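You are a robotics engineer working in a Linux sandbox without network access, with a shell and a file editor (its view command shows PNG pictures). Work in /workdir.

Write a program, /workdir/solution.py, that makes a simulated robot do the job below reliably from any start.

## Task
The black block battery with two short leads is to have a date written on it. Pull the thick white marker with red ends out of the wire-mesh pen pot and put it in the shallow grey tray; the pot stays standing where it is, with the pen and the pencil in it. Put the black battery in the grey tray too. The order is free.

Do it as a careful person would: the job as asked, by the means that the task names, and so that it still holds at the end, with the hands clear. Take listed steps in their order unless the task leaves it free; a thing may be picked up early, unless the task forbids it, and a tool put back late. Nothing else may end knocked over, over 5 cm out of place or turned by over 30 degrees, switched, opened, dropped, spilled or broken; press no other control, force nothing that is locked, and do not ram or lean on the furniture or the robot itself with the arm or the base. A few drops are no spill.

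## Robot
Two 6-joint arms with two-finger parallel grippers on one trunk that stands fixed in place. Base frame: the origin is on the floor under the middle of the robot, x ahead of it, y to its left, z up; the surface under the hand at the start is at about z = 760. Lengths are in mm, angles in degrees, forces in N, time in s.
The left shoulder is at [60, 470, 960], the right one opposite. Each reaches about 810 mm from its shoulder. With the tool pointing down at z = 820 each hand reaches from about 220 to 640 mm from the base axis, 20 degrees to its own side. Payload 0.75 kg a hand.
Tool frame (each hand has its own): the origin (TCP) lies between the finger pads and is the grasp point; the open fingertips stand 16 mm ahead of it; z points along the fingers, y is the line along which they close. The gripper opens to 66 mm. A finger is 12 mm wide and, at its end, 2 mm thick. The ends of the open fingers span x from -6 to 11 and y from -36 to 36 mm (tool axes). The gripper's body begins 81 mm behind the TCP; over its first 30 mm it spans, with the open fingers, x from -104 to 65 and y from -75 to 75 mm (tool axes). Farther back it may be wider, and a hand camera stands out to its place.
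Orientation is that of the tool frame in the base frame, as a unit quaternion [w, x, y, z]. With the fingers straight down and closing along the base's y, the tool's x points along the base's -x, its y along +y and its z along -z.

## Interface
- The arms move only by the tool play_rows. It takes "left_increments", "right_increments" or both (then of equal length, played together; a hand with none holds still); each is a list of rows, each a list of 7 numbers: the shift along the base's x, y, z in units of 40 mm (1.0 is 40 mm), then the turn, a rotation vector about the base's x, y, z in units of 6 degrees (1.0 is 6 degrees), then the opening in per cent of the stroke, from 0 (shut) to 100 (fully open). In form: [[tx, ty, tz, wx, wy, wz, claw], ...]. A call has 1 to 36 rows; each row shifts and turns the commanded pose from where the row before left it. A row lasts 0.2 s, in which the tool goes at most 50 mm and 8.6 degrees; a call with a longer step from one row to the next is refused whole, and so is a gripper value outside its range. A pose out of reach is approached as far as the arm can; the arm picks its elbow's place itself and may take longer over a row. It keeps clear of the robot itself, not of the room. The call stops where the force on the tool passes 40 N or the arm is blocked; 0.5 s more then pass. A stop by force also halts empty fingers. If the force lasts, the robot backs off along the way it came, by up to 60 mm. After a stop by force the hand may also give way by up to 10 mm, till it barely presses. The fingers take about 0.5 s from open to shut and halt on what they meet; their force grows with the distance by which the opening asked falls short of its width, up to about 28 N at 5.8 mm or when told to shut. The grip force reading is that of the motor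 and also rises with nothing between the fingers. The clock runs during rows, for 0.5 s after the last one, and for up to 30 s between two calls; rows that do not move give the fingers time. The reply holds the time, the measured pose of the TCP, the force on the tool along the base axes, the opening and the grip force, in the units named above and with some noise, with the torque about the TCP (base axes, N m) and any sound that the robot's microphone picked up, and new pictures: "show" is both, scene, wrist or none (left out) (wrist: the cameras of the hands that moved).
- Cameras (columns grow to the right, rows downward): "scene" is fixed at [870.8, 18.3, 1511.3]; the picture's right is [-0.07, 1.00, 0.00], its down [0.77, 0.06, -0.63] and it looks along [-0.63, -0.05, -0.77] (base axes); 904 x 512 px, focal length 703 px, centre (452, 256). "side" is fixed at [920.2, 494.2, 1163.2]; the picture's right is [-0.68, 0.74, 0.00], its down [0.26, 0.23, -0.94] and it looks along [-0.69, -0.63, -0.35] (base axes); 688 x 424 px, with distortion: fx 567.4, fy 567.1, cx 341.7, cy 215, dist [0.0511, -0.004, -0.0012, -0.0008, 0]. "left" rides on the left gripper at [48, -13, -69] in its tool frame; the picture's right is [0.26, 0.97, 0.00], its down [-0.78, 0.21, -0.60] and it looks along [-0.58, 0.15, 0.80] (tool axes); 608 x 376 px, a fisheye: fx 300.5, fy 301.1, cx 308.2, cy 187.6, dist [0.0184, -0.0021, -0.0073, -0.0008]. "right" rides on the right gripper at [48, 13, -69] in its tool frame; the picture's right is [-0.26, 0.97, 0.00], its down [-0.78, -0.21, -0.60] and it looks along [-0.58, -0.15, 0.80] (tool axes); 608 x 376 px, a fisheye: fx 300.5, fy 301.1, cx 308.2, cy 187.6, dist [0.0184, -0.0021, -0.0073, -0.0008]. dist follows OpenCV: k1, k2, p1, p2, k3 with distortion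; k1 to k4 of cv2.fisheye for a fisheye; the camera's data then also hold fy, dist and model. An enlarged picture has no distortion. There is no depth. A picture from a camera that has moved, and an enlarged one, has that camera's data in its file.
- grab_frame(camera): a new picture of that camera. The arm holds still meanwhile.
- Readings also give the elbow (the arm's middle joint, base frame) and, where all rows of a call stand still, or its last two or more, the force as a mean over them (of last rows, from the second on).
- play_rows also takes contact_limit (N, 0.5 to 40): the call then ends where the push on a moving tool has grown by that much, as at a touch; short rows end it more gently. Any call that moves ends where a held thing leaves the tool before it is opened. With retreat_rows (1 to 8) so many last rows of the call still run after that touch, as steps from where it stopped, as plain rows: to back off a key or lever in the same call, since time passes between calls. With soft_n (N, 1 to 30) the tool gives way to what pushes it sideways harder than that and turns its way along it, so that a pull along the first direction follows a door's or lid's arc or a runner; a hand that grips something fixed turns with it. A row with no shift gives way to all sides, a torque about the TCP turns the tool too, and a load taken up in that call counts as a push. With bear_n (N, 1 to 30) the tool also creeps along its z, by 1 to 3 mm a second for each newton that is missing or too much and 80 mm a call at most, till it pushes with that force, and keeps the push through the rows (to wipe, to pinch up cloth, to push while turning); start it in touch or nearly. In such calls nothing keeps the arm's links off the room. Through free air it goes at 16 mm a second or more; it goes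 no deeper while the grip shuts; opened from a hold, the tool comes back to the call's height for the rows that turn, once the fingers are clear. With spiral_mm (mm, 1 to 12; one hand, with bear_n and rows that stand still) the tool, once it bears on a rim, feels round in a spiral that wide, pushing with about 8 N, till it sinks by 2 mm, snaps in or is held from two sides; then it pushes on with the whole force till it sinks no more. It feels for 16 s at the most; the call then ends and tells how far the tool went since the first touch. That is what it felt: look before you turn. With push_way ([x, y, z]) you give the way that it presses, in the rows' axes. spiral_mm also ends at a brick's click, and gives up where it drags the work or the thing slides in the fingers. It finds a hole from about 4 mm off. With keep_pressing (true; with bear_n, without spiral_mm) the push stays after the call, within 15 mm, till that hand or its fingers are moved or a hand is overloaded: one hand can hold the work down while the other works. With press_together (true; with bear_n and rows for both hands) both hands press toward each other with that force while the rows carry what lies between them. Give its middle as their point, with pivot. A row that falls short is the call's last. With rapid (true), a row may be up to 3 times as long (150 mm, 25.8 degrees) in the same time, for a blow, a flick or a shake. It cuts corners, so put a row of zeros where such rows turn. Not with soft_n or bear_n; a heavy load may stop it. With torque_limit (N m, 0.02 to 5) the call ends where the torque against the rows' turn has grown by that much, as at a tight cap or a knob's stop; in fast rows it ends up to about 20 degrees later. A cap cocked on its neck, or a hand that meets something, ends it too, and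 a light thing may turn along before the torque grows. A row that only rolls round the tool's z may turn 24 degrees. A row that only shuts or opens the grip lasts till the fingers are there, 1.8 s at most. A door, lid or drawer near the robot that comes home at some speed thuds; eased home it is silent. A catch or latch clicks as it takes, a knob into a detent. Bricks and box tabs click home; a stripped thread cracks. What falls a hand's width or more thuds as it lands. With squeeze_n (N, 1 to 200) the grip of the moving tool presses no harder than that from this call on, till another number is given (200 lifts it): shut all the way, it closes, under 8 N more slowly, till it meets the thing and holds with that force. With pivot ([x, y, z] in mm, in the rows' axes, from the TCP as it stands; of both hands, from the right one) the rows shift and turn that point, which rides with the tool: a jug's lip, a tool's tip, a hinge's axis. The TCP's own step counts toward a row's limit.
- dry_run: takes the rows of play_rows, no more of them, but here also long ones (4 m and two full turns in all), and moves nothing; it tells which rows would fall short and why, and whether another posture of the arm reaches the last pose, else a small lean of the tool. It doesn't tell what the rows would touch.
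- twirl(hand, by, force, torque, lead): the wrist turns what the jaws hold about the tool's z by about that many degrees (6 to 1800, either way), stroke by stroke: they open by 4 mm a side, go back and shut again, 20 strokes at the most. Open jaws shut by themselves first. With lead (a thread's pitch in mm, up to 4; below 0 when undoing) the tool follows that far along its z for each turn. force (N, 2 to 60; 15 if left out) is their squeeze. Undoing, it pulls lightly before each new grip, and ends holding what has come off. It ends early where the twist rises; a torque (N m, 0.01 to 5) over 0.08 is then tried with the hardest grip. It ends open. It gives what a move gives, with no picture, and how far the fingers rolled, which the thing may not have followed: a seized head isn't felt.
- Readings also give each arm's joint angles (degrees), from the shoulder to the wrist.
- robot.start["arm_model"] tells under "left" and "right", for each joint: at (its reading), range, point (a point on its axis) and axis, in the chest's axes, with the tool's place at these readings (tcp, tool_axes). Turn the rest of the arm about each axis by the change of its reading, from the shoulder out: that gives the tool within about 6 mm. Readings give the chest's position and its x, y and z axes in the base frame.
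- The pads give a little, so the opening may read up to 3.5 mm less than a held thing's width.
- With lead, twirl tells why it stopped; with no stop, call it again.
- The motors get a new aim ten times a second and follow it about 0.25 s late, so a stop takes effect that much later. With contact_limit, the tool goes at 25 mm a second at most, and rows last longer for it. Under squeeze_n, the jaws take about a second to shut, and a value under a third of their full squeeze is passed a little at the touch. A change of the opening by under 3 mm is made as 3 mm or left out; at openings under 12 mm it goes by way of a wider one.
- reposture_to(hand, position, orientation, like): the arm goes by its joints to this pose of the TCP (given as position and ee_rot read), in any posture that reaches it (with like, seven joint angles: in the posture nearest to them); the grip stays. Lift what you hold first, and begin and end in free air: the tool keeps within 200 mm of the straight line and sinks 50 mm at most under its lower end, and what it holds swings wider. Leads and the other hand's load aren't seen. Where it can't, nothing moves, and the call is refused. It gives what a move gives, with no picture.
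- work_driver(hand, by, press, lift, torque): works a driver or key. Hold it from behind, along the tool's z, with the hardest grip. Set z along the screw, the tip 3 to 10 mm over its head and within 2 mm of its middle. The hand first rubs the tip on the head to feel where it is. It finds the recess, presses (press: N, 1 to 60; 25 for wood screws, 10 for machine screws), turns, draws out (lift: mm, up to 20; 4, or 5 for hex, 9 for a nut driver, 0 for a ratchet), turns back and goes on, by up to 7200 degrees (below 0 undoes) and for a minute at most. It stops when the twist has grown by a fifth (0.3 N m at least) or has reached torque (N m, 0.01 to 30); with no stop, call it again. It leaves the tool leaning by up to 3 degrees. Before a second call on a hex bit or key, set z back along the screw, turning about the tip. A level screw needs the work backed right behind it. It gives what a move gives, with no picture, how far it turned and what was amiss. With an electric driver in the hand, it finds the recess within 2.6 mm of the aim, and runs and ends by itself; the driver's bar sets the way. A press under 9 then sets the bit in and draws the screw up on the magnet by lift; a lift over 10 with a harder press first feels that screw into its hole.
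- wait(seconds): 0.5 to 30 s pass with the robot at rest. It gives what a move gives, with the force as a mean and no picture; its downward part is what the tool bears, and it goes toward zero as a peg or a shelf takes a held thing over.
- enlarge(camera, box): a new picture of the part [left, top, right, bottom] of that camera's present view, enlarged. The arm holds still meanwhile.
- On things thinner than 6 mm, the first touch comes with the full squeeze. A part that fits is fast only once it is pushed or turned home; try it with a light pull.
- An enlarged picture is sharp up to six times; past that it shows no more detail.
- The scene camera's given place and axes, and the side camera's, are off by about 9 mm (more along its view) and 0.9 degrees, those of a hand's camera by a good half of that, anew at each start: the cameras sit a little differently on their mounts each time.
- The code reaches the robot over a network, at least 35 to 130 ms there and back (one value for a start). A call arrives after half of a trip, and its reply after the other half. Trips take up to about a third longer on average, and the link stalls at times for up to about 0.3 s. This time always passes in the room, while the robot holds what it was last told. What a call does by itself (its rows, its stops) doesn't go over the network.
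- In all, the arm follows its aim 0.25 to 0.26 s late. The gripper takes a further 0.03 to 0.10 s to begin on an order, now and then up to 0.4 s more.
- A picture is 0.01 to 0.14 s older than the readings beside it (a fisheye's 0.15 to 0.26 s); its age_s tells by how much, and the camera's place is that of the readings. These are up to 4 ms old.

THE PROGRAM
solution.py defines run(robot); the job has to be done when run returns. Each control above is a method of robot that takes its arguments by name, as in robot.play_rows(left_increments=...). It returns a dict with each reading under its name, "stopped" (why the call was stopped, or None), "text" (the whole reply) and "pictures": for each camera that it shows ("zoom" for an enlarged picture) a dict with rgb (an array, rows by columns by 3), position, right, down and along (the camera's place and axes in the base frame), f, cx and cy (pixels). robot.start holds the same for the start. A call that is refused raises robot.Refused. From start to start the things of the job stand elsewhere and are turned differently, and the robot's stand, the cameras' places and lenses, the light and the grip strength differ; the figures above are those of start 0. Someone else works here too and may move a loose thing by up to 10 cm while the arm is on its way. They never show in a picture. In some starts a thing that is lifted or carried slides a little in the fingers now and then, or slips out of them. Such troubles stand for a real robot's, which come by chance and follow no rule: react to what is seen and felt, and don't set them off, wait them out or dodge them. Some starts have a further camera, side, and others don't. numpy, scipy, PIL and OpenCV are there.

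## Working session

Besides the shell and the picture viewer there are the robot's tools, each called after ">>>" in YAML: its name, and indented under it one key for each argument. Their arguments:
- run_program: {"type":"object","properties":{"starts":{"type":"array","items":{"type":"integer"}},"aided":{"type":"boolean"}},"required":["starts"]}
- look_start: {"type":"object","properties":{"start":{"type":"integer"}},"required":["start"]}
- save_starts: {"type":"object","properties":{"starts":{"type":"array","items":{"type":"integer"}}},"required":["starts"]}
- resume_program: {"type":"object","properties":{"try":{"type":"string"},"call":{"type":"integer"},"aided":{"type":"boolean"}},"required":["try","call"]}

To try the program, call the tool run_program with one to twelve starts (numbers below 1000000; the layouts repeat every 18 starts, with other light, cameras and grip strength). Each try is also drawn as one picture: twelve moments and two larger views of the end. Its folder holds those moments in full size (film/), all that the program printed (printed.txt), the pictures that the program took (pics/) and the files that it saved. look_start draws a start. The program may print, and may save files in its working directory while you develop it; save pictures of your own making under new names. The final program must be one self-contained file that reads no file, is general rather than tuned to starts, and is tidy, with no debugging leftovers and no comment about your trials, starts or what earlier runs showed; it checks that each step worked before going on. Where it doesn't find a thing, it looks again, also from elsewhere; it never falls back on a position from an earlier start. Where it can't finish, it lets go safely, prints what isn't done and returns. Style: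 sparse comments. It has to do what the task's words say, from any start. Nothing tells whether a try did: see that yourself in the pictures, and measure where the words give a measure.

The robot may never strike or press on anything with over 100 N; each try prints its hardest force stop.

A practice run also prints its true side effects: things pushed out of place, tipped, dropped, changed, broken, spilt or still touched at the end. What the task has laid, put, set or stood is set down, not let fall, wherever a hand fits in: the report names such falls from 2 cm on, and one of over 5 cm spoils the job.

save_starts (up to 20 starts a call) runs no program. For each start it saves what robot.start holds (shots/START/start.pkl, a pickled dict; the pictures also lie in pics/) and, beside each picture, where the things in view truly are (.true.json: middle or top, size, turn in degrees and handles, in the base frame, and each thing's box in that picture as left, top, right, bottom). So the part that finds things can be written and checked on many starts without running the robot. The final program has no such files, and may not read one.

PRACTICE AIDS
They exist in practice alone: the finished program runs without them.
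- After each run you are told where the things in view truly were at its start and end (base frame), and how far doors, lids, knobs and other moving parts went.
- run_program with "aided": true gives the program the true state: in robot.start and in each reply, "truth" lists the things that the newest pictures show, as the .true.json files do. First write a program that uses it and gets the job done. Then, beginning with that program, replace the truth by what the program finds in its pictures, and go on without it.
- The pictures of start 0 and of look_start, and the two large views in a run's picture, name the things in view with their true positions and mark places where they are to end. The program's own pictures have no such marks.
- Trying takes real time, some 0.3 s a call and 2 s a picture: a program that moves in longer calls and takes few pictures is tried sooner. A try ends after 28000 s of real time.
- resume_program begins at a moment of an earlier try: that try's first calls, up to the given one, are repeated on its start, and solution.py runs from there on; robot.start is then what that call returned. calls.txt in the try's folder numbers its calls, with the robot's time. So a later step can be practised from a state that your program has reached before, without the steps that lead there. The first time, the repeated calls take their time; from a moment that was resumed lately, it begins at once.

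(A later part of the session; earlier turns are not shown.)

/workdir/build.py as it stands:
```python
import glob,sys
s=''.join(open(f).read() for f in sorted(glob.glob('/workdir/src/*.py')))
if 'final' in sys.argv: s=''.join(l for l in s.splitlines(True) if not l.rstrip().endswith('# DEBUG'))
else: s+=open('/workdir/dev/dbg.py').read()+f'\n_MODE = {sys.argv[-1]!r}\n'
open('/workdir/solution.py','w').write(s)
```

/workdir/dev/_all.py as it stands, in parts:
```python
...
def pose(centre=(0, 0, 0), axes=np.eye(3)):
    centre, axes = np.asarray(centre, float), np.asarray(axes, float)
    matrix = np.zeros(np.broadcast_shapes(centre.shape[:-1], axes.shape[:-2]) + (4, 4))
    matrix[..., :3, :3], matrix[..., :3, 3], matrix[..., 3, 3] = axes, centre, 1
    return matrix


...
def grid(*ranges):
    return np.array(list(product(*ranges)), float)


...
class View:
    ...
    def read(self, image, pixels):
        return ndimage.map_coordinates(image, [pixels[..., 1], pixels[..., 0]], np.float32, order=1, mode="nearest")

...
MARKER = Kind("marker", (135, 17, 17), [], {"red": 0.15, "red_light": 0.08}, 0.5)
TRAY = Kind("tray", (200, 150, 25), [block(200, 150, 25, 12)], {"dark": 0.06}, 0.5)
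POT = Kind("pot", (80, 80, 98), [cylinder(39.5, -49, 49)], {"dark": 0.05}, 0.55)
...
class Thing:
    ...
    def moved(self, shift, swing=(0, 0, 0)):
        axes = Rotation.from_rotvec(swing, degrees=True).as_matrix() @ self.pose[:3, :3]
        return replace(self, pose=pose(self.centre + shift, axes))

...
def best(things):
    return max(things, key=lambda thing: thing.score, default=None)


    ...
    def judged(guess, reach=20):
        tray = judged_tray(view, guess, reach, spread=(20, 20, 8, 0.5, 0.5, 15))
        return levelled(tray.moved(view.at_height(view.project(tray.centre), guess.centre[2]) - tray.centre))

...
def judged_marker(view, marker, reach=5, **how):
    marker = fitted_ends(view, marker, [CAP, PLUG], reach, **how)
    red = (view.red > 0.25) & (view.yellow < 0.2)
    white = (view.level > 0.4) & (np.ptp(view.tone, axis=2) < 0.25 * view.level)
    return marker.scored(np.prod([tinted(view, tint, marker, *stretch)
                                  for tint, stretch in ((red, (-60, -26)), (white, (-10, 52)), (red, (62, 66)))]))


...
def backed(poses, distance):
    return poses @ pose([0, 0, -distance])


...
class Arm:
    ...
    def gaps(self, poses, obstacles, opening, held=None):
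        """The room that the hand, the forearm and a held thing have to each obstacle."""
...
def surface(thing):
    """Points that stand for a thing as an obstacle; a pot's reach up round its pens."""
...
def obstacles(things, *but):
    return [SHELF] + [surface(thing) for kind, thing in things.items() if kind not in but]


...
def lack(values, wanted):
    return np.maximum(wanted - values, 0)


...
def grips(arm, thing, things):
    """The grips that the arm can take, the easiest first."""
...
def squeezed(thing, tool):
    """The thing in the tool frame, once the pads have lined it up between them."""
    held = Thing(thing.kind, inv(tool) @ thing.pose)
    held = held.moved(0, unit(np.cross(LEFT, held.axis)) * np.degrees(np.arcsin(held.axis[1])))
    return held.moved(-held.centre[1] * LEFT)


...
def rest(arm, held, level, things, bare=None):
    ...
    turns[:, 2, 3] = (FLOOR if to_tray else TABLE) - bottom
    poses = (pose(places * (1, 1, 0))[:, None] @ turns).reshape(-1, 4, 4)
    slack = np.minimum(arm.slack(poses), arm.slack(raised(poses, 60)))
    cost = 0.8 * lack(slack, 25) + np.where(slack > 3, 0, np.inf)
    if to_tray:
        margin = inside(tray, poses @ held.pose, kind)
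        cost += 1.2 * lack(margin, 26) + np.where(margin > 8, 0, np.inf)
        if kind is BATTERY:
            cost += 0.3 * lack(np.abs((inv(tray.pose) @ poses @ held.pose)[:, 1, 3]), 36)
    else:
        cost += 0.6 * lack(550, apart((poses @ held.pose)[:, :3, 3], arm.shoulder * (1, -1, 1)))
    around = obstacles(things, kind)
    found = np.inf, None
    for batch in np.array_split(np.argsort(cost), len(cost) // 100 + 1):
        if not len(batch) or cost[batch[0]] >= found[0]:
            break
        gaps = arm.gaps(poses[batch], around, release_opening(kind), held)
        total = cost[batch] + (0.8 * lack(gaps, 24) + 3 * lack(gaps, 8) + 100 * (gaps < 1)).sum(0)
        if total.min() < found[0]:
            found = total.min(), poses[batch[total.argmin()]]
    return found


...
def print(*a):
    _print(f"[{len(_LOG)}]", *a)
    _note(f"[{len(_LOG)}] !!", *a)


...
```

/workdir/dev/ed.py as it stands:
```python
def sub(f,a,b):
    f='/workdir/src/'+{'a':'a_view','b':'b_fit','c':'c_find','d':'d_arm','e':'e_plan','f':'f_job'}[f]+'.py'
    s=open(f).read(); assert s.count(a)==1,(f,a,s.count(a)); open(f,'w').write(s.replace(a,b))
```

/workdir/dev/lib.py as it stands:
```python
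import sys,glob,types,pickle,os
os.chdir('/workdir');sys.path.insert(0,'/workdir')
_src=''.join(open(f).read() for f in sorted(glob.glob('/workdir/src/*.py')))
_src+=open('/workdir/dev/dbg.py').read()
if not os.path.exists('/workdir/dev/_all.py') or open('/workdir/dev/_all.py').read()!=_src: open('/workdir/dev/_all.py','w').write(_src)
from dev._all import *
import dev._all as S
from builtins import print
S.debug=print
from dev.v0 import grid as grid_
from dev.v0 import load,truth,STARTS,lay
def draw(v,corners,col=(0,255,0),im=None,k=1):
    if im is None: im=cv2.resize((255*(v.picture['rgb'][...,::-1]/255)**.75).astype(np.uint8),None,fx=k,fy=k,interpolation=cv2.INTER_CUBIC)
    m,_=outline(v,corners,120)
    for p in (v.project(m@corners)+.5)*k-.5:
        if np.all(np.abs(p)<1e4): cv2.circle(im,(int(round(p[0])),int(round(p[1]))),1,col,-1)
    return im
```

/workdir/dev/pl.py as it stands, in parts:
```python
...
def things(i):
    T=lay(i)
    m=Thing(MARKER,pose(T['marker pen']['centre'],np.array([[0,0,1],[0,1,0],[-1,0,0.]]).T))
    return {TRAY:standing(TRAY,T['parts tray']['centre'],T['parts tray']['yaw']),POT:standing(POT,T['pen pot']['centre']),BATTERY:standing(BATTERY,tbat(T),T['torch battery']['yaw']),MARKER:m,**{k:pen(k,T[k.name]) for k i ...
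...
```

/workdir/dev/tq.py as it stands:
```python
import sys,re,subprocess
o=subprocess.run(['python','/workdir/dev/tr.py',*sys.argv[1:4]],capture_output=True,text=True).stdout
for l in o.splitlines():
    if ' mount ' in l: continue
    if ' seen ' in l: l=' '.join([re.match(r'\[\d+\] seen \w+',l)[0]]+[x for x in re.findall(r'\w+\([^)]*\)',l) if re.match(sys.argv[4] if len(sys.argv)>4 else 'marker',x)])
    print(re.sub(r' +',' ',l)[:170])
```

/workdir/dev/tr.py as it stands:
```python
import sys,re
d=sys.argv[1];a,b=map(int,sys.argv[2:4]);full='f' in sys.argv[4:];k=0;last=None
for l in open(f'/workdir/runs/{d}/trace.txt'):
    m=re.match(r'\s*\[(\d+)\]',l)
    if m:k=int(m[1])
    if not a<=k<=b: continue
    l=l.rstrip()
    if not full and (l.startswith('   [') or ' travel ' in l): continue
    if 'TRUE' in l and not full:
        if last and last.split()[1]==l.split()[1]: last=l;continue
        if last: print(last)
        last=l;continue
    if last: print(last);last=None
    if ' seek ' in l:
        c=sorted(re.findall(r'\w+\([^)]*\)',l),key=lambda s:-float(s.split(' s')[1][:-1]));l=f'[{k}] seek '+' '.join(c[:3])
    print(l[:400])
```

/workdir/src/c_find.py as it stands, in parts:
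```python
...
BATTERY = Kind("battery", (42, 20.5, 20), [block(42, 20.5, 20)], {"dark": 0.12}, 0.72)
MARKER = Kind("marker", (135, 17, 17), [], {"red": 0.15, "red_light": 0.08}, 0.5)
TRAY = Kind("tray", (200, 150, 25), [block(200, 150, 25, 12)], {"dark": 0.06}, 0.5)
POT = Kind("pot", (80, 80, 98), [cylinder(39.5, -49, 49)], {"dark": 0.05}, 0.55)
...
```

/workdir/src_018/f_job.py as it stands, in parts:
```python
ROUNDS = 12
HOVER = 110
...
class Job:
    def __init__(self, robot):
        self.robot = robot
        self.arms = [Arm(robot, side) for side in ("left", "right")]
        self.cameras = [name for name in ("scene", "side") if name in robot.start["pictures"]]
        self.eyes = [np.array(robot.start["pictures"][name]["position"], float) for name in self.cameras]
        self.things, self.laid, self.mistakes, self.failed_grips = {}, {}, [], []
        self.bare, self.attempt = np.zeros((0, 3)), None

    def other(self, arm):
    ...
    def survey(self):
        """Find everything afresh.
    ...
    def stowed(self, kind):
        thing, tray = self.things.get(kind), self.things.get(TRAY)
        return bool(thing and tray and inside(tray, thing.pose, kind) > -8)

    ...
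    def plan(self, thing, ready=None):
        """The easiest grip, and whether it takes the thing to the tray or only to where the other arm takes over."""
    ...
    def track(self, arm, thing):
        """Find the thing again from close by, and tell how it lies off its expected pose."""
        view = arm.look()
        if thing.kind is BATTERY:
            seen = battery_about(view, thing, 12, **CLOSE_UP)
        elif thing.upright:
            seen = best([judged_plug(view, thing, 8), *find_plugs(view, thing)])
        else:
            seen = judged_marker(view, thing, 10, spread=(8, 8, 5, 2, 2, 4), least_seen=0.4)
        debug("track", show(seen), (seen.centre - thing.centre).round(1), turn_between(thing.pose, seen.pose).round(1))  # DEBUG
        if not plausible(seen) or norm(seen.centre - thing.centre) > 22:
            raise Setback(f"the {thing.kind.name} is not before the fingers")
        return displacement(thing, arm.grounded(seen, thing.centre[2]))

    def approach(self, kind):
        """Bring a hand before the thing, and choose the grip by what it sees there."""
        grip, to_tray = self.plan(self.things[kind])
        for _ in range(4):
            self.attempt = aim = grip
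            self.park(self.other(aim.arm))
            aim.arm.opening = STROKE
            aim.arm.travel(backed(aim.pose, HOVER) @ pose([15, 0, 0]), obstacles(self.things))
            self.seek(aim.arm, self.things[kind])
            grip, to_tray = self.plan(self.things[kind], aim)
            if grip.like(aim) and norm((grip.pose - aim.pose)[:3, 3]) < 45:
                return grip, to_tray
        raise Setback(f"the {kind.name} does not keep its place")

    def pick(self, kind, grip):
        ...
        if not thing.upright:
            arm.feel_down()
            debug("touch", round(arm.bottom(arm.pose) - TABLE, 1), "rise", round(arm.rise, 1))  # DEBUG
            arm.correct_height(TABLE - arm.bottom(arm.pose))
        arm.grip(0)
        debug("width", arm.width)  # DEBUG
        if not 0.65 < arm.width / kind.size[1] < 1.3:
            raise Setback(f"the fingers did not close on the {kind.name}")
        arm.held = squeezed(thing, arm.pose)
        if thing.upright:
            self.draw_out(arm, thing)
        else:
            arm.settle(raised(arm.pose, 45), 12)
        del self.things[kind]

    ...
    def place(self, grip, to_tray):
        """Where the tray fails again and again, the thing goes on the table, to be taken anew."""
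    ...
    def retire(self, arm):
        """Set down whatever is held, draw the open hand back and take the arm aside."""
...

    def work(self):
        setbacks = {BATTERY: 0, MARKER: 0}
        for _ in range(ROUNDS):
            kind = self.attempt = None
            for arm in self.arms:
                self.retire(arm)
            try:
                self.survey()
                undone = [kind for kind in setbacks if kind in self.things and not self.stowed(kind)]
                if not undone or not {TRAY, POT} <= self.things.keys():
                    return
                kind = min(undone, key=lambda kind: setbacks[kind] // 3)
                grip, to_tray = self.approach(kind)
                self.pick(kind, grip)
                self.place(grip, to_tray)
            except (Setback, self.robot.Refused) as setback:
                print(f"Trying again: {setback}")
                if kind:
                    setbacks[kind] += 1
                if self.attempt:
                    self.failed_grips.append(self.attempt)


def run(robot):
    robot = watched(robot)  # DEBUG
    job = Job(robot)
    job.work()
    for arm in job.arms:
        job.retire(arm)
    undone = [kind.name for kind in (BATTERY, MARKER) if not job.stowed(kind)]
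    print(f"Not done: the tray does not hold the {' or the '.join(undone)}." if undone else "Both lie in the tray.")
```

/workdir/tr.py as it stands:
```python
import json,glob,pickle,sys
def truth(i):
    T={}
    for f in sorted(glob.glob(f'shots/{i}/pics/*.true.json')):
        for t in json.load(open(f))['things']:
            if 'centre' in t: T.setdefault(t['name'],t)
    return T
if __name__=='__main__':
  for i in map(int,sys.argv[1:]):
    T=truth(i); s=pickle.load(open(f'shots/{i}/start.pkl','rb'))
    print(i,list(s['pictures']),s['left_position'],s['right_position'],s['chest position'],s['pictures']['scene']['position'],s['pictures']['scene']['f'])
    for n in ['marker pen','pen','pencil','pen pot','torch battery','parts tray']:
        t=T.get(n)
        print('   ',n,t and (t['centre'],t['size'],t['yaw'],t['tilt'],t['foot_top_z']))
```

View /workdir/v/t.png

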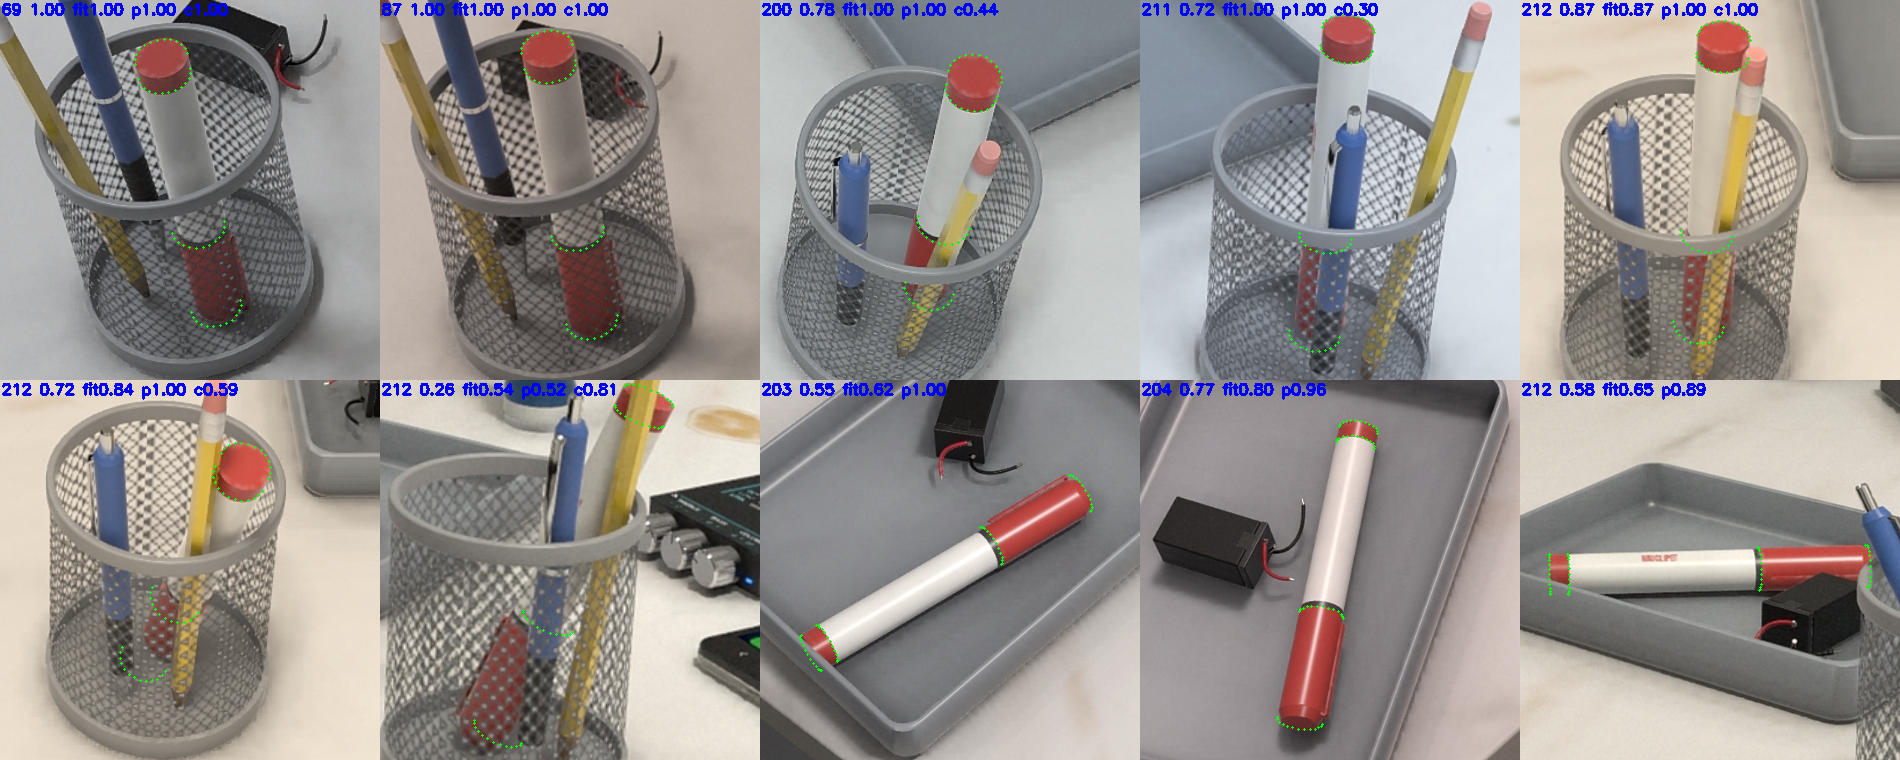

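```bash
cd /workdir && ls runs/018_start217; python dev/tq.py 018_start217 40 130 'marker|battery|tray|pot' | grep -v "^ *\[[0-9]*\] t[0-9]" | cut -c1-220; grep TRUE runs/018_start217/trace.txt
```

```text
calls.txt
film
film.png
log.pkl
pics
printed.txt
solution.py
trace.txt
[42] track battery(362,27,768 yaw81 el-1 s0.89) [-0.9 0.5 -1.9] [-0.9 -2.4 -0. ]
[42] miss [ 0.5 1.2 -0.1]
[44] touch 0.4 rise 1.0
 TRUE torch battery [358. 36. 770.] yaw 83.0 tilt 0
[45] width 21.1
 TRUE torch battery [428. 220. 825.] yaw -7.0 tilt 1
[50] tray tray(457,216,769 yaw78 el0 s0.97) [11.8 -3.7 -3.2] [ 0.6 1.2 -2.3]
[50] goal [434. 206. 781.] [431. 207. 774.] z [-0. 0. -1.] 78.0
 TRUE torch battery [440. 216. 774.] yaw -9.0 tilt 1
[56] above 2.8
 TRUE torch battery [436. 218. 774.] yaw -9.0 tilt 1
[63] seen scene marker(526,16,832 yaw-62 el90 s0.63) pot(522,0,809 yaw-0 el0 s0.72) tray(450,219,772 yaw80 el-0 s0.61) battery(427,204,770 yaw-9 el0 s1.07)
[63] plan left cost 28 44 tray [525. 22. 877.] z [ 0.16 -0.89 -0.44] y [-0.98 -0.17 0. ]
[65] seek marker(519,15,833 yaw-60 el90 s1.00) marker(516,63,792 yaw-63 el90 s0.11) marker(593,63,849 yaw-62 el90 s0.00)
[65] plan left cost 26 43 tray [518. 21. 877.] z [ 0.15 -0.84 -0.53] y [-0.98 -0.17 0. ]
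[68] track marker(519,16,834 yaw-58 el90 s1.00) [0.4 1.1 2.8] [-0. -0. -0.]
[68] miss [ 3.2 -0.7 38.1]
[70] track marker(519,15,831 yaw-61 el90 s0.98) [ 0.3 -1.4 -0.4] [-0. -0. 0.]
[70] miss [ 0.4 -0.2 0.4]
 TRUE marker pen [520. 16. 832.] yaw -173.0 tilt 89
[71] width 15.6
 TRUE marker pen [519. 11. 954.] yaw -177.0 tilt 88
INJECT 3 998.9
 TRUE marker pen [480. 251. 784.] yaw -16.0 tilt 56
[78] !! Trying again: the marker has slipped out of the fingers
[85] seen scene pot(522,0,809 yaw-10 el-0 s0.70) tray(422,198,772 yaw170 el-0 s0.44) battery(427,204,770 yaw-9 el0 s1.05)
[87] seen side pot(534,-11,809 yaw-10 el0 s0.83) tray(459,219,772 yaw81 el-0 s0.87)
[89] seen None pot(515,-0,809 yaw1 el0 s0.43) tray(483,212,772 yaw79 el0 s0.31)
[91] seen None
[93] seen None tray(467,217,772 yaw78 el0 s0.44)
[95] seen None pot(514,-4,809 yaw1 el0 s0.96) tray(452,221,772 yaw78 el0 s0.88)
[98] seen None tray(438,211,772 yaw86 el-0 s0.50) marker(475,250,774 yaw171 el-10 s0.50)
[98] plan left cost 21 44 tray [488. 268. 785.] z [-0.14 0.02 -0.99] y [0.16 0.99 0. ]
[101] seek marker(480,253,786 yaw161 el-0 s0.64)
[101] plan left cost 23 46 tray [484. 252. 780.] z [-0.13 0.04 -0.99] y [0.32 0.95 0. ]
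[105] track marker(486,251,769 yaw162 el-1 s0.48) [ 5.4 -1.8 0.5] [-0.1 -0.8 0.4]
[105] miss [-4.6 -0. 38.3]
[107] track marker(487,250,770 yaw162 el-1 s0.40) [ 1.5 -1. 1.1] [-0.1 -0.5 0.1]
[107] miss [-3.3 -0.7 -0.1]
[109] touch -15.9 rise -18.6
 TRUE marker pen [481. 253. 784.] yaw -16.0 tilt 55
[110] width 12.2
 TRUE marker pen [473. 256. 805.] yaw -16.0 tilt 55
 TRUE parts tray [450. 215. 772.] yaw -99.0 tilt 0
 TRUE marker pen [460. 221. 844.] yaw 118.0 tilt 57
[114] tray tray(449,215,767 yaw79 el1 s0.95) [-0.9 3.3 -5.9] [ 0.6 -1.8 -2.1]
[114] goal [451. 230. 781.] [451. 229. 773.] z [ 0.06 -0.13 -0.99] 34.0
 TRUE marker pen [457. 225. 784.] yaw 117.0 tilt 55
 TRUE torch battery [436. 214. 774.] yaw -12.0 tilt 0
 TRUE parts tray [452. 214. 772.] yaw -99.0 tilt 0
[119] above 2.2
 TRUE marker pen [453. 227. 784.] yaw 116.0 tilt 56
 TRUE torch battery [432. 216. 774.] yaw -11.0 tilt 0
 TRUE parts tray [448. 216. 772.] yaw -99.0 tilt 0
 TRUE marker pen [445. 222. 781.] yaw 117.0 tilt 48
 TRUE torch battery [427. 211. 774.] yaw -14.0 tilt 0
 TRUE parts tray [455. 220. 772.] yaw -100.0 tilt 0
[128] seen scene pot(522,0,809 yaw-9 el-0 s0.72) tray(453,222,772 yaw80 el-0 s0.58) marker(441,217,773 yaw-59 el10 s0.79)
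      TRUE marker pen [522.  16. 831.] yaw 17.0 tilt 90
      TRUE torch battery [ 449. -176.  770.] yaw 107.0 tilt 0
      TRUE pen pot [520.   0. 809.] yaw -90.0 tilt 0
      TRUE parts tray [451. 217. 772.] yaw -99.0 tilt 0
      TRUE torch battery [ 439. -180.  791.] yaw 106.0 tilt 3
      TRUE torch battery [ 446. -175.  814.] yaw 106.0 tilt 0
      TRUE torch battery [362.  41. 837.] yaw 84.0 tilt 0
      TRUE torch battery [358.  42. 826.] yaw 84.0 tilt 3
      TRUE torch battery [357.  39. 815.] yaw 84.0 tilt 3
      TRUE torch battery [357.  39. 799.] yaw 84.0 tilt 3
      TRUE torch battery [357.  40. 771.] yaw 84.0 tilt 3
      TRUE torch battery [355.  37. 771.] yaw 84.0 tilt 3
      TRUE torch battery [358.  36. 770.] yaw 83.0 tilt 0
      TRUE torch battery [351.  44. 788.] yaw 83.0 tilt 3
      TRUE torch battery [358.  34. 813.] yaw 83.0 tilt 0
      TRUE torch battery [427. 213. 836.] yaw -6.0 tilt 5
      TRUE torch battery [428. 220. 825.] yaw -7.0 tilt 1
      TRUE torch battery [438. 214. 826.] yaw -9.0 tilt 2
      TRUE torch battery [442. 217. 813.] yaw -9.0 tilt 1
      TRUE torch battery [443. 215. 801.] yaw -9.0 tilt 1
      TRUE torch battery [440. 217. 797.] yaw -9.0 tilt 1
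      TRUE torch battery [440. 216. 774.] yaw -9.0 tilt 1
      TRUE torch battery [436. 218. 774.] yaw -9.0 tilt 1
      TRUE marker pen [520.  16. 832.] yaw -173.0 tilt 89
      TRUE marker pen [519.  15. 834.] yaw 156.0 tilt 88
      TRUE marker pen [520.  12. 855.] yaw -179.0 tilt 88
      TRUE marker pen [520.  11. 880.] yaw -173.0 tilt 89
      TRUE marker pen [518.  10. 906.] yaw -165.0 tilt 89
      TRUE marker pen [519.  11. 929.] yaw -175.0 tilt 88
      TRUE marker pen [519.  11. 954.] yaw -177.0 tilt 88
      TRUE marker pen [480. 251. 784.] yaw -16.0 tilt 56
      TRUE marker pen [481. 253. 784.] yaw -16.0 tilt 55
      TRUE marker pen [473. 256. 805.] yaw -16.0 tilt 55
      TRUE parts tray [450. 215. 772.] yaw -99.0 tilt 0
      TRUE marker pen [481. 251. 827.] yaw -16.0 tilt 55
      TRUE marker pen [460. 221. 844.] yaw 118.0 tilt 57
      TRUE marker pen [454. 223. 824.] yaw 116.0 tilt 56
      TRUE marker pen [460. 222. 823.] yaw 117.0 tilt 55
      TRUE marker pen [456. 226. 808.] yaw 117.0 tilt 56
      TRUE marker pen [457. 225. 784.] yaw 117.0 tilt 55
      TRUE torch battery [436. 214. 774.] yaw -12.0 tilt 0
      TRUE parts tray [452. 214. 772.] yaw -99.0 tilt 0
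      TRUE marker pen [453. 227. 784.] yaw 116.0 tilt 56
      TRUE torch battery [432. 216. 774.] yaw -11.0 tilt 0
      TRUE parts tray [448. 216. 772.] yaw -99.0 tilt 0
      TRUE marker pen [445. 222. 781.] yaw 117.0 tilt 48
      TRUE torch battery [427. 211. 774.] yaw -14.0 tilt 0
      TRUE parts tray [455. 220. 772.] yaw -100.0 tilt 0
```

```bash
cd /workdir/dev && cat > e_.py <<'EOF'
from ed import sub
sub('c','{"dark": 0.06}, 0.5)','{"dark": 0.06}, 0.56)')
sub('e','''            cost += 0.3 * lack(np.abs((inv(tray.pose) @ poses @ held.pose)[:, 1, 3]), 36)''','''            cost += 0.6 * lack(np.abs((inv(tray.pose) @ poses @ held.pose)[:, 1, 3]), 32)''')
sub('e','''    around = obstacles(things, kind)
''','''    around = [surface(tray), *obstacles(things, kind, TRAY)]
''')
sub('e','''        total = cost[batch] + (0.8 * lack(gaps, 24) + 3 * lack(gaps, 8) + 100 * (gaps < 1)).sum(0)
''','''        total = cost[batch] + (0.8 * lack(gaps, 24) + 3 * lack(gaps, 8) + 100 * (gaps < 1)).sum(0)
        total += 0.4 * lack(gaps[1:].min(0), 42)
''')
sub('f','''            seen = judged_marker(view, thing, 10, spread=(8, 8, 5, 2, 2, 4), least_seen=0.4)
''','''            judged = partial(judged_marker, view, reach=7, spread=(8, 8, 5, 2, 2, 4), least_seen=0.5)
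            seen = best(judged(thing.moved(shift)) for shift in grid((0, -8, 8), (0, -8, 8), [0]))
''')
sub('f','''        grip, to_tray = self.plan(self.things[kind])
        for _ in range(4):''','''        grip, to_tray = self.plan(self.things[kind])
        hover = pose([60 if kind is MARKER and not self.things[kind].upright else 15, 0, -HOVER])
        for _ in range(4):''')
sub('f','backed(aim.pose, HOVER) @ pose([15, 0, 0])','aim.pose @ hover')
sub('f','''        arm.held = squeezed(thing, arm.pose)
''','''        arm.held = squeezed(thing, arm.pose)
        self.laid.pop(kind, None)
''')
s=open('/workdir/src/f_job.py').read()
i=s.index('    def work(self):');j=s.index('def run(robot)')
s=s[:i]+'''    def due(self, kind):
        """What has fallen into the tray is taken up and set down properly, if the fingers have room."""
        if not self.stowed(kind):
            return True
        return kind not in self.laid and self.setbacks[kind] < 3 and any(
            grip.cost < 60 for arm in self.arms for grip in grips(arm, self.things[kind], self.things))

    def work(self):
        searches = 0
        for _ in range(ROUNDS):
            kind = self.attempt = None
            for arm in self.arms:
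                self.retire(arm)
            try:
                self.survey()
                due = list(filter(self.due, self.setbacks))
                ready = [kind for kind in due if {kind, TRAY, POT} <= self.things.keys()]
                searches += not ready
                if not due or searches > 1:
                    return
                if ready:
                    kind = min(ready, key=lambda kind: self.setbacks[kind] // 3)
                    grip, to_tray = self.approach(kind)
                    self.pick(kind, grip)
                    self.place(grip, to_tray)
            except (Setback, self.robot.Refused) as setback:
                print(f"Trying again: {setback}")
                if kind:
                    self.setbacks[kind] += 1
                if self.attempt:
                    self.failed_grips.append(self.attempt)


'''+s[j:]
open('/workdir/src/f_job.py','w').write(s)
sub('f','''        self.bare, self.attempt = np.zeros((0, 3)), None
''','''        self.bare, self.attempt, self.setbacks = np.zeros((0, 3)), None, {BATTERY: 0, MARKER: 0}
''')
EOF
python e_.py; cd ..; python build.py slip; python -c "import solution"; cat dev/pl.py
```

```text
from lib import *
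import time
from e1 import tbat
class Fake:
    Refused=RuntimeError
    def __init__(s,i): s.start=load(i)
def pen(k,t):
    ax=turn(UP,t['yaw'])@np.array([np.cos(np.radians(t['tilt'])),0,np.sin(np.radians(t['tilt']))]);return stick(k,t['centre']-ax*k.size[0]/2,ax)
def things(i):
    T=lay(i)
    m=Thing(MARKER,pose(T['marker pen']['centre'],np.array([[0,0,1],[0,1,0],[-1,0,0.]]).T))
    return {TRAY:standing(TRAY,T['parts tray']['centre'],T['parts tray']['yaw']),POT:standing(POT,T['pen pot']['centre']),BATTERY:standing(BATTERY,tbat(T),T['torch battery']['yaw']),MARKER:m,**{k:pen(k,T[k.name]) for k in (PEN,PENCIL)}}
def bare(i):
    T=lay(i);c=np.array(T['pen pot']['centre'])*(1,1,0);P=grid(range(-152,60,16),range(-400,400,16),[0])@turn(UP,T['pen pot']['yaw']+90).T+c
    th=things(i);return P[(apart(P,c)>85)&(np.abs(apply(inv(th[TRAY].pose),P)[:,:2])>(145,120)).any(1)&(apart(P,th[BATTERY].centre)>60)]
if __name__=='__main__':
  for i in map(int,sys.argv[1:]):
    J=Job(Fake(i));J.things=things(i);J.bare=bare(i);print('---',i)
    for k in (BATTERY,BATTERY,BATTERY,MARKER):
        if J.stowed(k): continue
        t0=time.time();th=J.things[k];g,pl=J.plan(th);held=squeezed(th,g.pose)
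        c,goal=J.rest(g,held,pl);J.things[k]=Thing(k,goal@held.pose)
        print('     ',k.name,'gaps',g.arm.gaps(g.pose[None],obstacles_round(th,J.things),48).ravel().round(),'sl',g.arm.slack(g.pose).round(),'-> ',show(J.things[k]),'in',inside(J.things[TRAY],J.things[k].pose,k).round(),'sl',g.arm.slack(goal).round(),'gaps',g.arm.gaps(goal[None],obstacles(J.things,k),release_opening(k),held).ravel().round(),f'{time.time()-t0:.1f}s')
```

```bash
cd /workdir/dev && (OMP_NUM_THREADS=1 python pl.py 0 1 2 3 4 5 6 7 8 > /tmp/p1 & OMP_NUM_THREADS=1 python pl.py 9 10 11 12 13 14 15 16 17 > /tmp/p2; wait); cat /tmp/p1 /tmp/p2 | sed -E 's/ z \[.*//; s/ +/ /g; s/ s0.00//; s/\. / /g; s/\.\]/]/g' | cut -c1-170
```

```text
--- 0
plan right cost 0 46 relay [ 496 -197 779]
 battery gaps [240 225 30 77] sl 70.0 -> battery(318,14,770 yaw25 el0) in -82.0 sl 34.0 gaps [ 64 31 51 67 97 116] 1.0s
plan left cost 0 6 tray [320 15 779]
 battery gaps [64 31 51 67] sl 61.0 -> battery(464,195,774 yaw92 el0) in 26.0 sl 46.0 gaps [203 26 140 156 204 193] 1.0s
plan left cost 25 47 tray [470 -29 884]
 marker gaps [192 71 115 27 26 8] sl 31.0 -> marker(442,144,776 yaw180 el4) in 29.0 sl 48.0 gaps [ 69 16 104 20 161 169] 4.1s
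--- 1
plan right cost 2 50 relay [ 456 -183 780]
 battery gaps [190 221 77 121] sl 56.0 -> battery(368,16,770 yaw-133 el0) in -138.0 sl 36.0 gaps [108 68 50 72 81 111] 1.2s
plan left cost 2 9 tray [370 18 779]
 battery gaps [116 60 41 72] sl 37.0 -> battery(432,248,774 yaw167 el0) in 26.0 sl 73.0 gaps [179 27 146 162 207 208] 0.7s
plan left cost 25 47 tray [520 21 884]
 marker gaps [237 61 134 27 26 8] sl 43.0 -> marker(475,213,776 yaw-105 el4) in 29.0 sl 53.0 gaps [192 16 29 19 76 97] 5.1s
--- 2
plan right cost 7 24 tray [ 393 -203 782]
 battery gaps [106 144 58 101] sl 52.0 -> battery(357,86,774 yaw-96 el0) in 33.0 sl 30.0 gaps [ 91 11 42 57 101 106] 2.1s
plan left cost 26 40 tray [470 -30 884]
 marker gaps [192 61 83 26 25 8] sl 32.0 -> marker(412,117,776 yaw83 el4) in 29.0 sl 61.0 gaps [161 16 74 30 123 129] 3.0s
--- 3
plan right cost 0 45 relay [ 478 -224 779]
 battery gaps [222 211 55 104] sl 86.0 -> battery(318,-2,770 yaw-76 el0) in -126.0 sl 35.0 gaps [ 57 52 43 69 92 112] 1.2s
plan left cost 0 7 tray [319 -4 779]
 battery gaps [57 48 43 69] sl 45.0 -> battery(348,150,774 yaw-114 el0) in 27.0 sl 72.0 gaps [ 86 29 119 134 175 181] 0.9s
plan left cost 25 48 tray [470 -29 884]
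 marker gaps [192 61 110 27 26 8] sl 31.0 -> marker(392,183,776 yaw-30 el4) in 29.0 sl 33.0 gaps [155 16 78 19 143 132] 4.5s
--- 4
plan right cost 49 72 tray [ 454 -182 786]
 battery gaps [178 199 9 52] sl 20.0 -> battery(345,129,775 yaw-106 el-2) in 26.0 sl 23.0 gaps [ 82 9 45 78 118 118] 2.9s
plan left cost 31 49 tray [421 -78 884]
 marker gaps [154 65 105 32 22 7] sl 29.0 -> marker(396,166,775 yaw-22 el4) in 27.0 sl 42.0 gaps [156 17 122 22 187 172] 5.0s
--- 5
plan right cost 58 65 tray [ 450 -180 786]
 battery gaps [174 147 10 50] sl 21.0 -> battery(347,108,775 yaw-149 el-4) in 27.0 sl 43.0 gaps [ 60 25 84 100 145 150] 0.5s
plan left cost 39 61 tray [421 -78 887]
 marker gaps [152 48 96 33 22 9] sl 21.0 -> marker(328,62,775 yaw165 el4) in 28.0 sl 45.0 gaps [ 22 19 99 18 151 149] 6.5s
--- 6
plan right cost 12 59 relay [ 436 -140 781]
 battery gaps [166 185 19 66] sl 42.0 -> battery(334,32,770 yaw-137 el0) in -93.0 sl 65.0 gaps [ 68 50 45 67 76 106] 0.9s
plan left cost 2 9 tray [335 33 780]
 battery gaps [76 52 37 67] sl 62.0 -> battery(367,202,774 yaw36 el0) in 26.0 sl 59.0 gaps [ 99 29 109 126 170 173] 1.0s
plan left cost 31 58 tray [471 21 884]
 marker gaps [202 58 107 31 21 7] sl 36.0 -> marker(407,228,775 yaw128 el4) in 29.0 sl 24.0 gaps [ 93 19 131 17 184 181] 4.6s
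--- 7
plan right cost 0 45 relay [ 492 -171 779]
 battery gaps [239 225 102 151] sl 59.0 -> battery(334,2,770 yaw-28 el0) in -151.0 sl 39.0 gaps [47 77 44 78 62 95] 0.9s
plan left cost 0 6 tray [336 1 779]
 battery gaps [80 71 35 74] sl 40.0 -> battery(408,227,774 yaw85 el0) in 27.0 sl 52.0 gaps [147 28 77 93 138 138] 1.0s
plan left cost 27 55 tray [470 72 879]
 marker gaps [188 49 28 26 25 7] sl 29.0 -> marker(432,177,776 yaw7 el4) in 24.0 sl 27.0 gaps [188 16 21 19 84 69] 4.3s
--- 8
plan right cost 48 74 tray [ 381 -146 786]
 battery gaps [ 74 150 28 72] sl 18.0 -> battery(417,111,775 yaw-140 el-2) in 26.0 sl 17.0 gaps [104 9 92 108 150 153] 1.9s
plan left cost 31 55 tray [471 -79 884]
 marker gaps [202 65 92 31 21 7] sl 41.0 -> marker(401,176,775 yaw158 el4) in 26.0 sl 23.0 gaps [ 43 14 201 22 255 249] 4.5s
--- 9
plan left cost 19 27 tray [665 462 787]
 battery gaps [260 293 120 166] sl 34.0 -> battery(298,746,774 yaw-172 el-0) in 27.0 sl 36.0 gaps [105 24 58 76 129 126] 0.4s
plan left cost 25 50 tray [495 666 884]
 marker gaps [169 76 107 24 28 8] sl 32.0 -> marker(248,754,776 yaw90 el4) in 28.0 sl 65.0 gaps [117 16 203 17 260 257] 5.1s
--- 10
plan right cost 2 50 relay [ 440 -143 780]
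 battery gaps [178 155 45 87] sl 38.0 -> battery(368,16,770 yaw54 el-0) in -127.0 sl 36.0 gaps [105 78 45 81 77 106] 1.4s
plan left cost 2 9 tray [369 18 779]
 battery gaps [111 72 36 72] sl 37.0 -> battery(414,193,774 yaw-28 el-0) in 26.0 sl 77.0 gaps [160 27 75 91 142 135] 0.8s
plan left cost 25 48 tray [520 21 884]
 marker gaps [237 61 97 27 26 8] sl 43.0 -> marker(469,191,776 yaw68 el4) in 26.0 sl 87.0 gaps [236 14 102 20 151 156] 5.1s
--- 11
plan right cost 2 50 relay [ 472 -124 780]
 battery gaps [208 140 31 79] sl 73.0 -> battery(268,-32,770 yaw-28 el0) in -142.0 sl 69.0 gaps [41 72 43 80 65 98] 1.5s
plan left cost 0 9 tray [266 -31 779]
 battery gaps [29 63 50 89] sl 31.0 -> battery(405,172,774 yaw-96 el0) in 27.0 sl 47.0 gaps [144 28 64 80 128 118] 1.0s
plan left cost 25 50 tray [420 23 880]
 marker gaps [147 61 35 27 26 9] sl 25.0 -> marker(371,128,776 yaw165 el4) in 29.0 sl 28.0 gaps [ 41 14 60 19 115 107] 5.2s
--- 12
plan right cost 10 55 relay [ 471 -136 783]
 battery gaps [218 178 30 77] sl 73.0 -> battery(318,32,770 yaw-64 el0) in -92.0 sl 41.0 gaps [ 48 32 53 79 88 122] 1.3s
plan left cost 6 12 tray [319 30 779]
 battery gaps [58 21 44 70] sl 70.0 -> battery(387,195,774 yaw-176 el0) in 26.0 sl 36.0 gaps [ 94 26 92 110 154 156] 0.8s
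plan left cost 26 54 tray [470 20 884]
 marker gaps [192 61 98 26 25 8] sl 31.0 -> marker(435,193,776 yaw90 el4) in 29.0 sl 55.0 gaps [174 14 89 16 141 139] 5.5s
--- 13
plan right cost 20 33 tray [ 471 -145 786]
 battery gaps [200 171 27 72] sl 41.0 -> battery(361,126,774 yaw-145 el0) in 27.0 sl 25.0 gaps [ 76 20 48 62 106 112] 2.7s
plan left cost 31 62 tray [421 -28 884]
 marker gaps [154 53 73 32 22 7] sl 29.0 -> marker(306,123,775 yaw105 el4) in 18.0 sl 28.0 gaps [ 29 15 102 21 149 158] 5.0s
--- 14
plan right cost 37 64 tray [ 389 -190 783]
 battery gaps [ 38 148 13 52] sl 17.0 -> battery(428,77,774 yaw-142 el0) in 27.0 sl 22.0 gaps [ 84 8 41 55 106 99] 2.4s
plan left cost 28 55 tray [421 -78 884]
 marker gaps [159 61 77 32 22 8] sl 38.0 -> marker(419,143,775 yaw158 el4) in 20.0 sl 26.0 gaps [ 51 10 170 25 228 218] 4.2s
--- 15
plan right cost 21 58 tray [ 338 -182 778]
 battery gaps [ 88 212 27 72] sl 62.0 -> battery(409,139,774 yaw45 el-0) in 38.0 sl 13.0 gaps [ 81 9 79 99 141 141] 2.0s
plan left cost 32 71 tray [421 -77 879]
 marker gaps [155 24 48 32 22 7] sl 36.0 -> marker(408,194,775 yaw142 el4) in 26.0 sl 17.0 gaps [100 15 208 12 261 252] 5.2s
--- 16
plan right cost 2 48 relay [ 422 -162 780]
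 battery gaps [178 178 68 111] sl 82.0 -> battery(368,16,770 yaw13 el0) in -91.0 sl 32.0 gaps [ 57 26 55 88 91 118] 1.2s
plan left cost 7 12 tray [368 16 781]
 battery gaps [91 27 26 59] sl 53.0 -> battery(414,177,774 yaw-39 el-0) in 26.0 sl 32.0 gaps [144 30 78 95 142 146] 1.1s
plan left cost 26 52 tray [520 20 884]
 marker gaps [237 75 89 26 25 8] sl 43.0 -> marker(388,219,776 yaw45 el4) in 29.0 sl 90.0 gaps [159 15 168 17 230 224] 5.7s
--- 17
plan left cost 42 49 tray [ 377 -116 789]
 battery gaps [ 82 100 12 46] sl 31.0 -> battery(454,153,774 yaw-103 el-0) in 34.0 sl 40.0 gaps [178 25 123 144 194 189] 1.7s
plan left cost 29 51 tray [470 -30 888]
 marker gaps [193 65 90 27 25 12] sl 32.0 -> marker(410,173,776 yaw68 el4) in 29.0 sl 75.0 gaps [179 11 134 23 184 188] 5.2s
```

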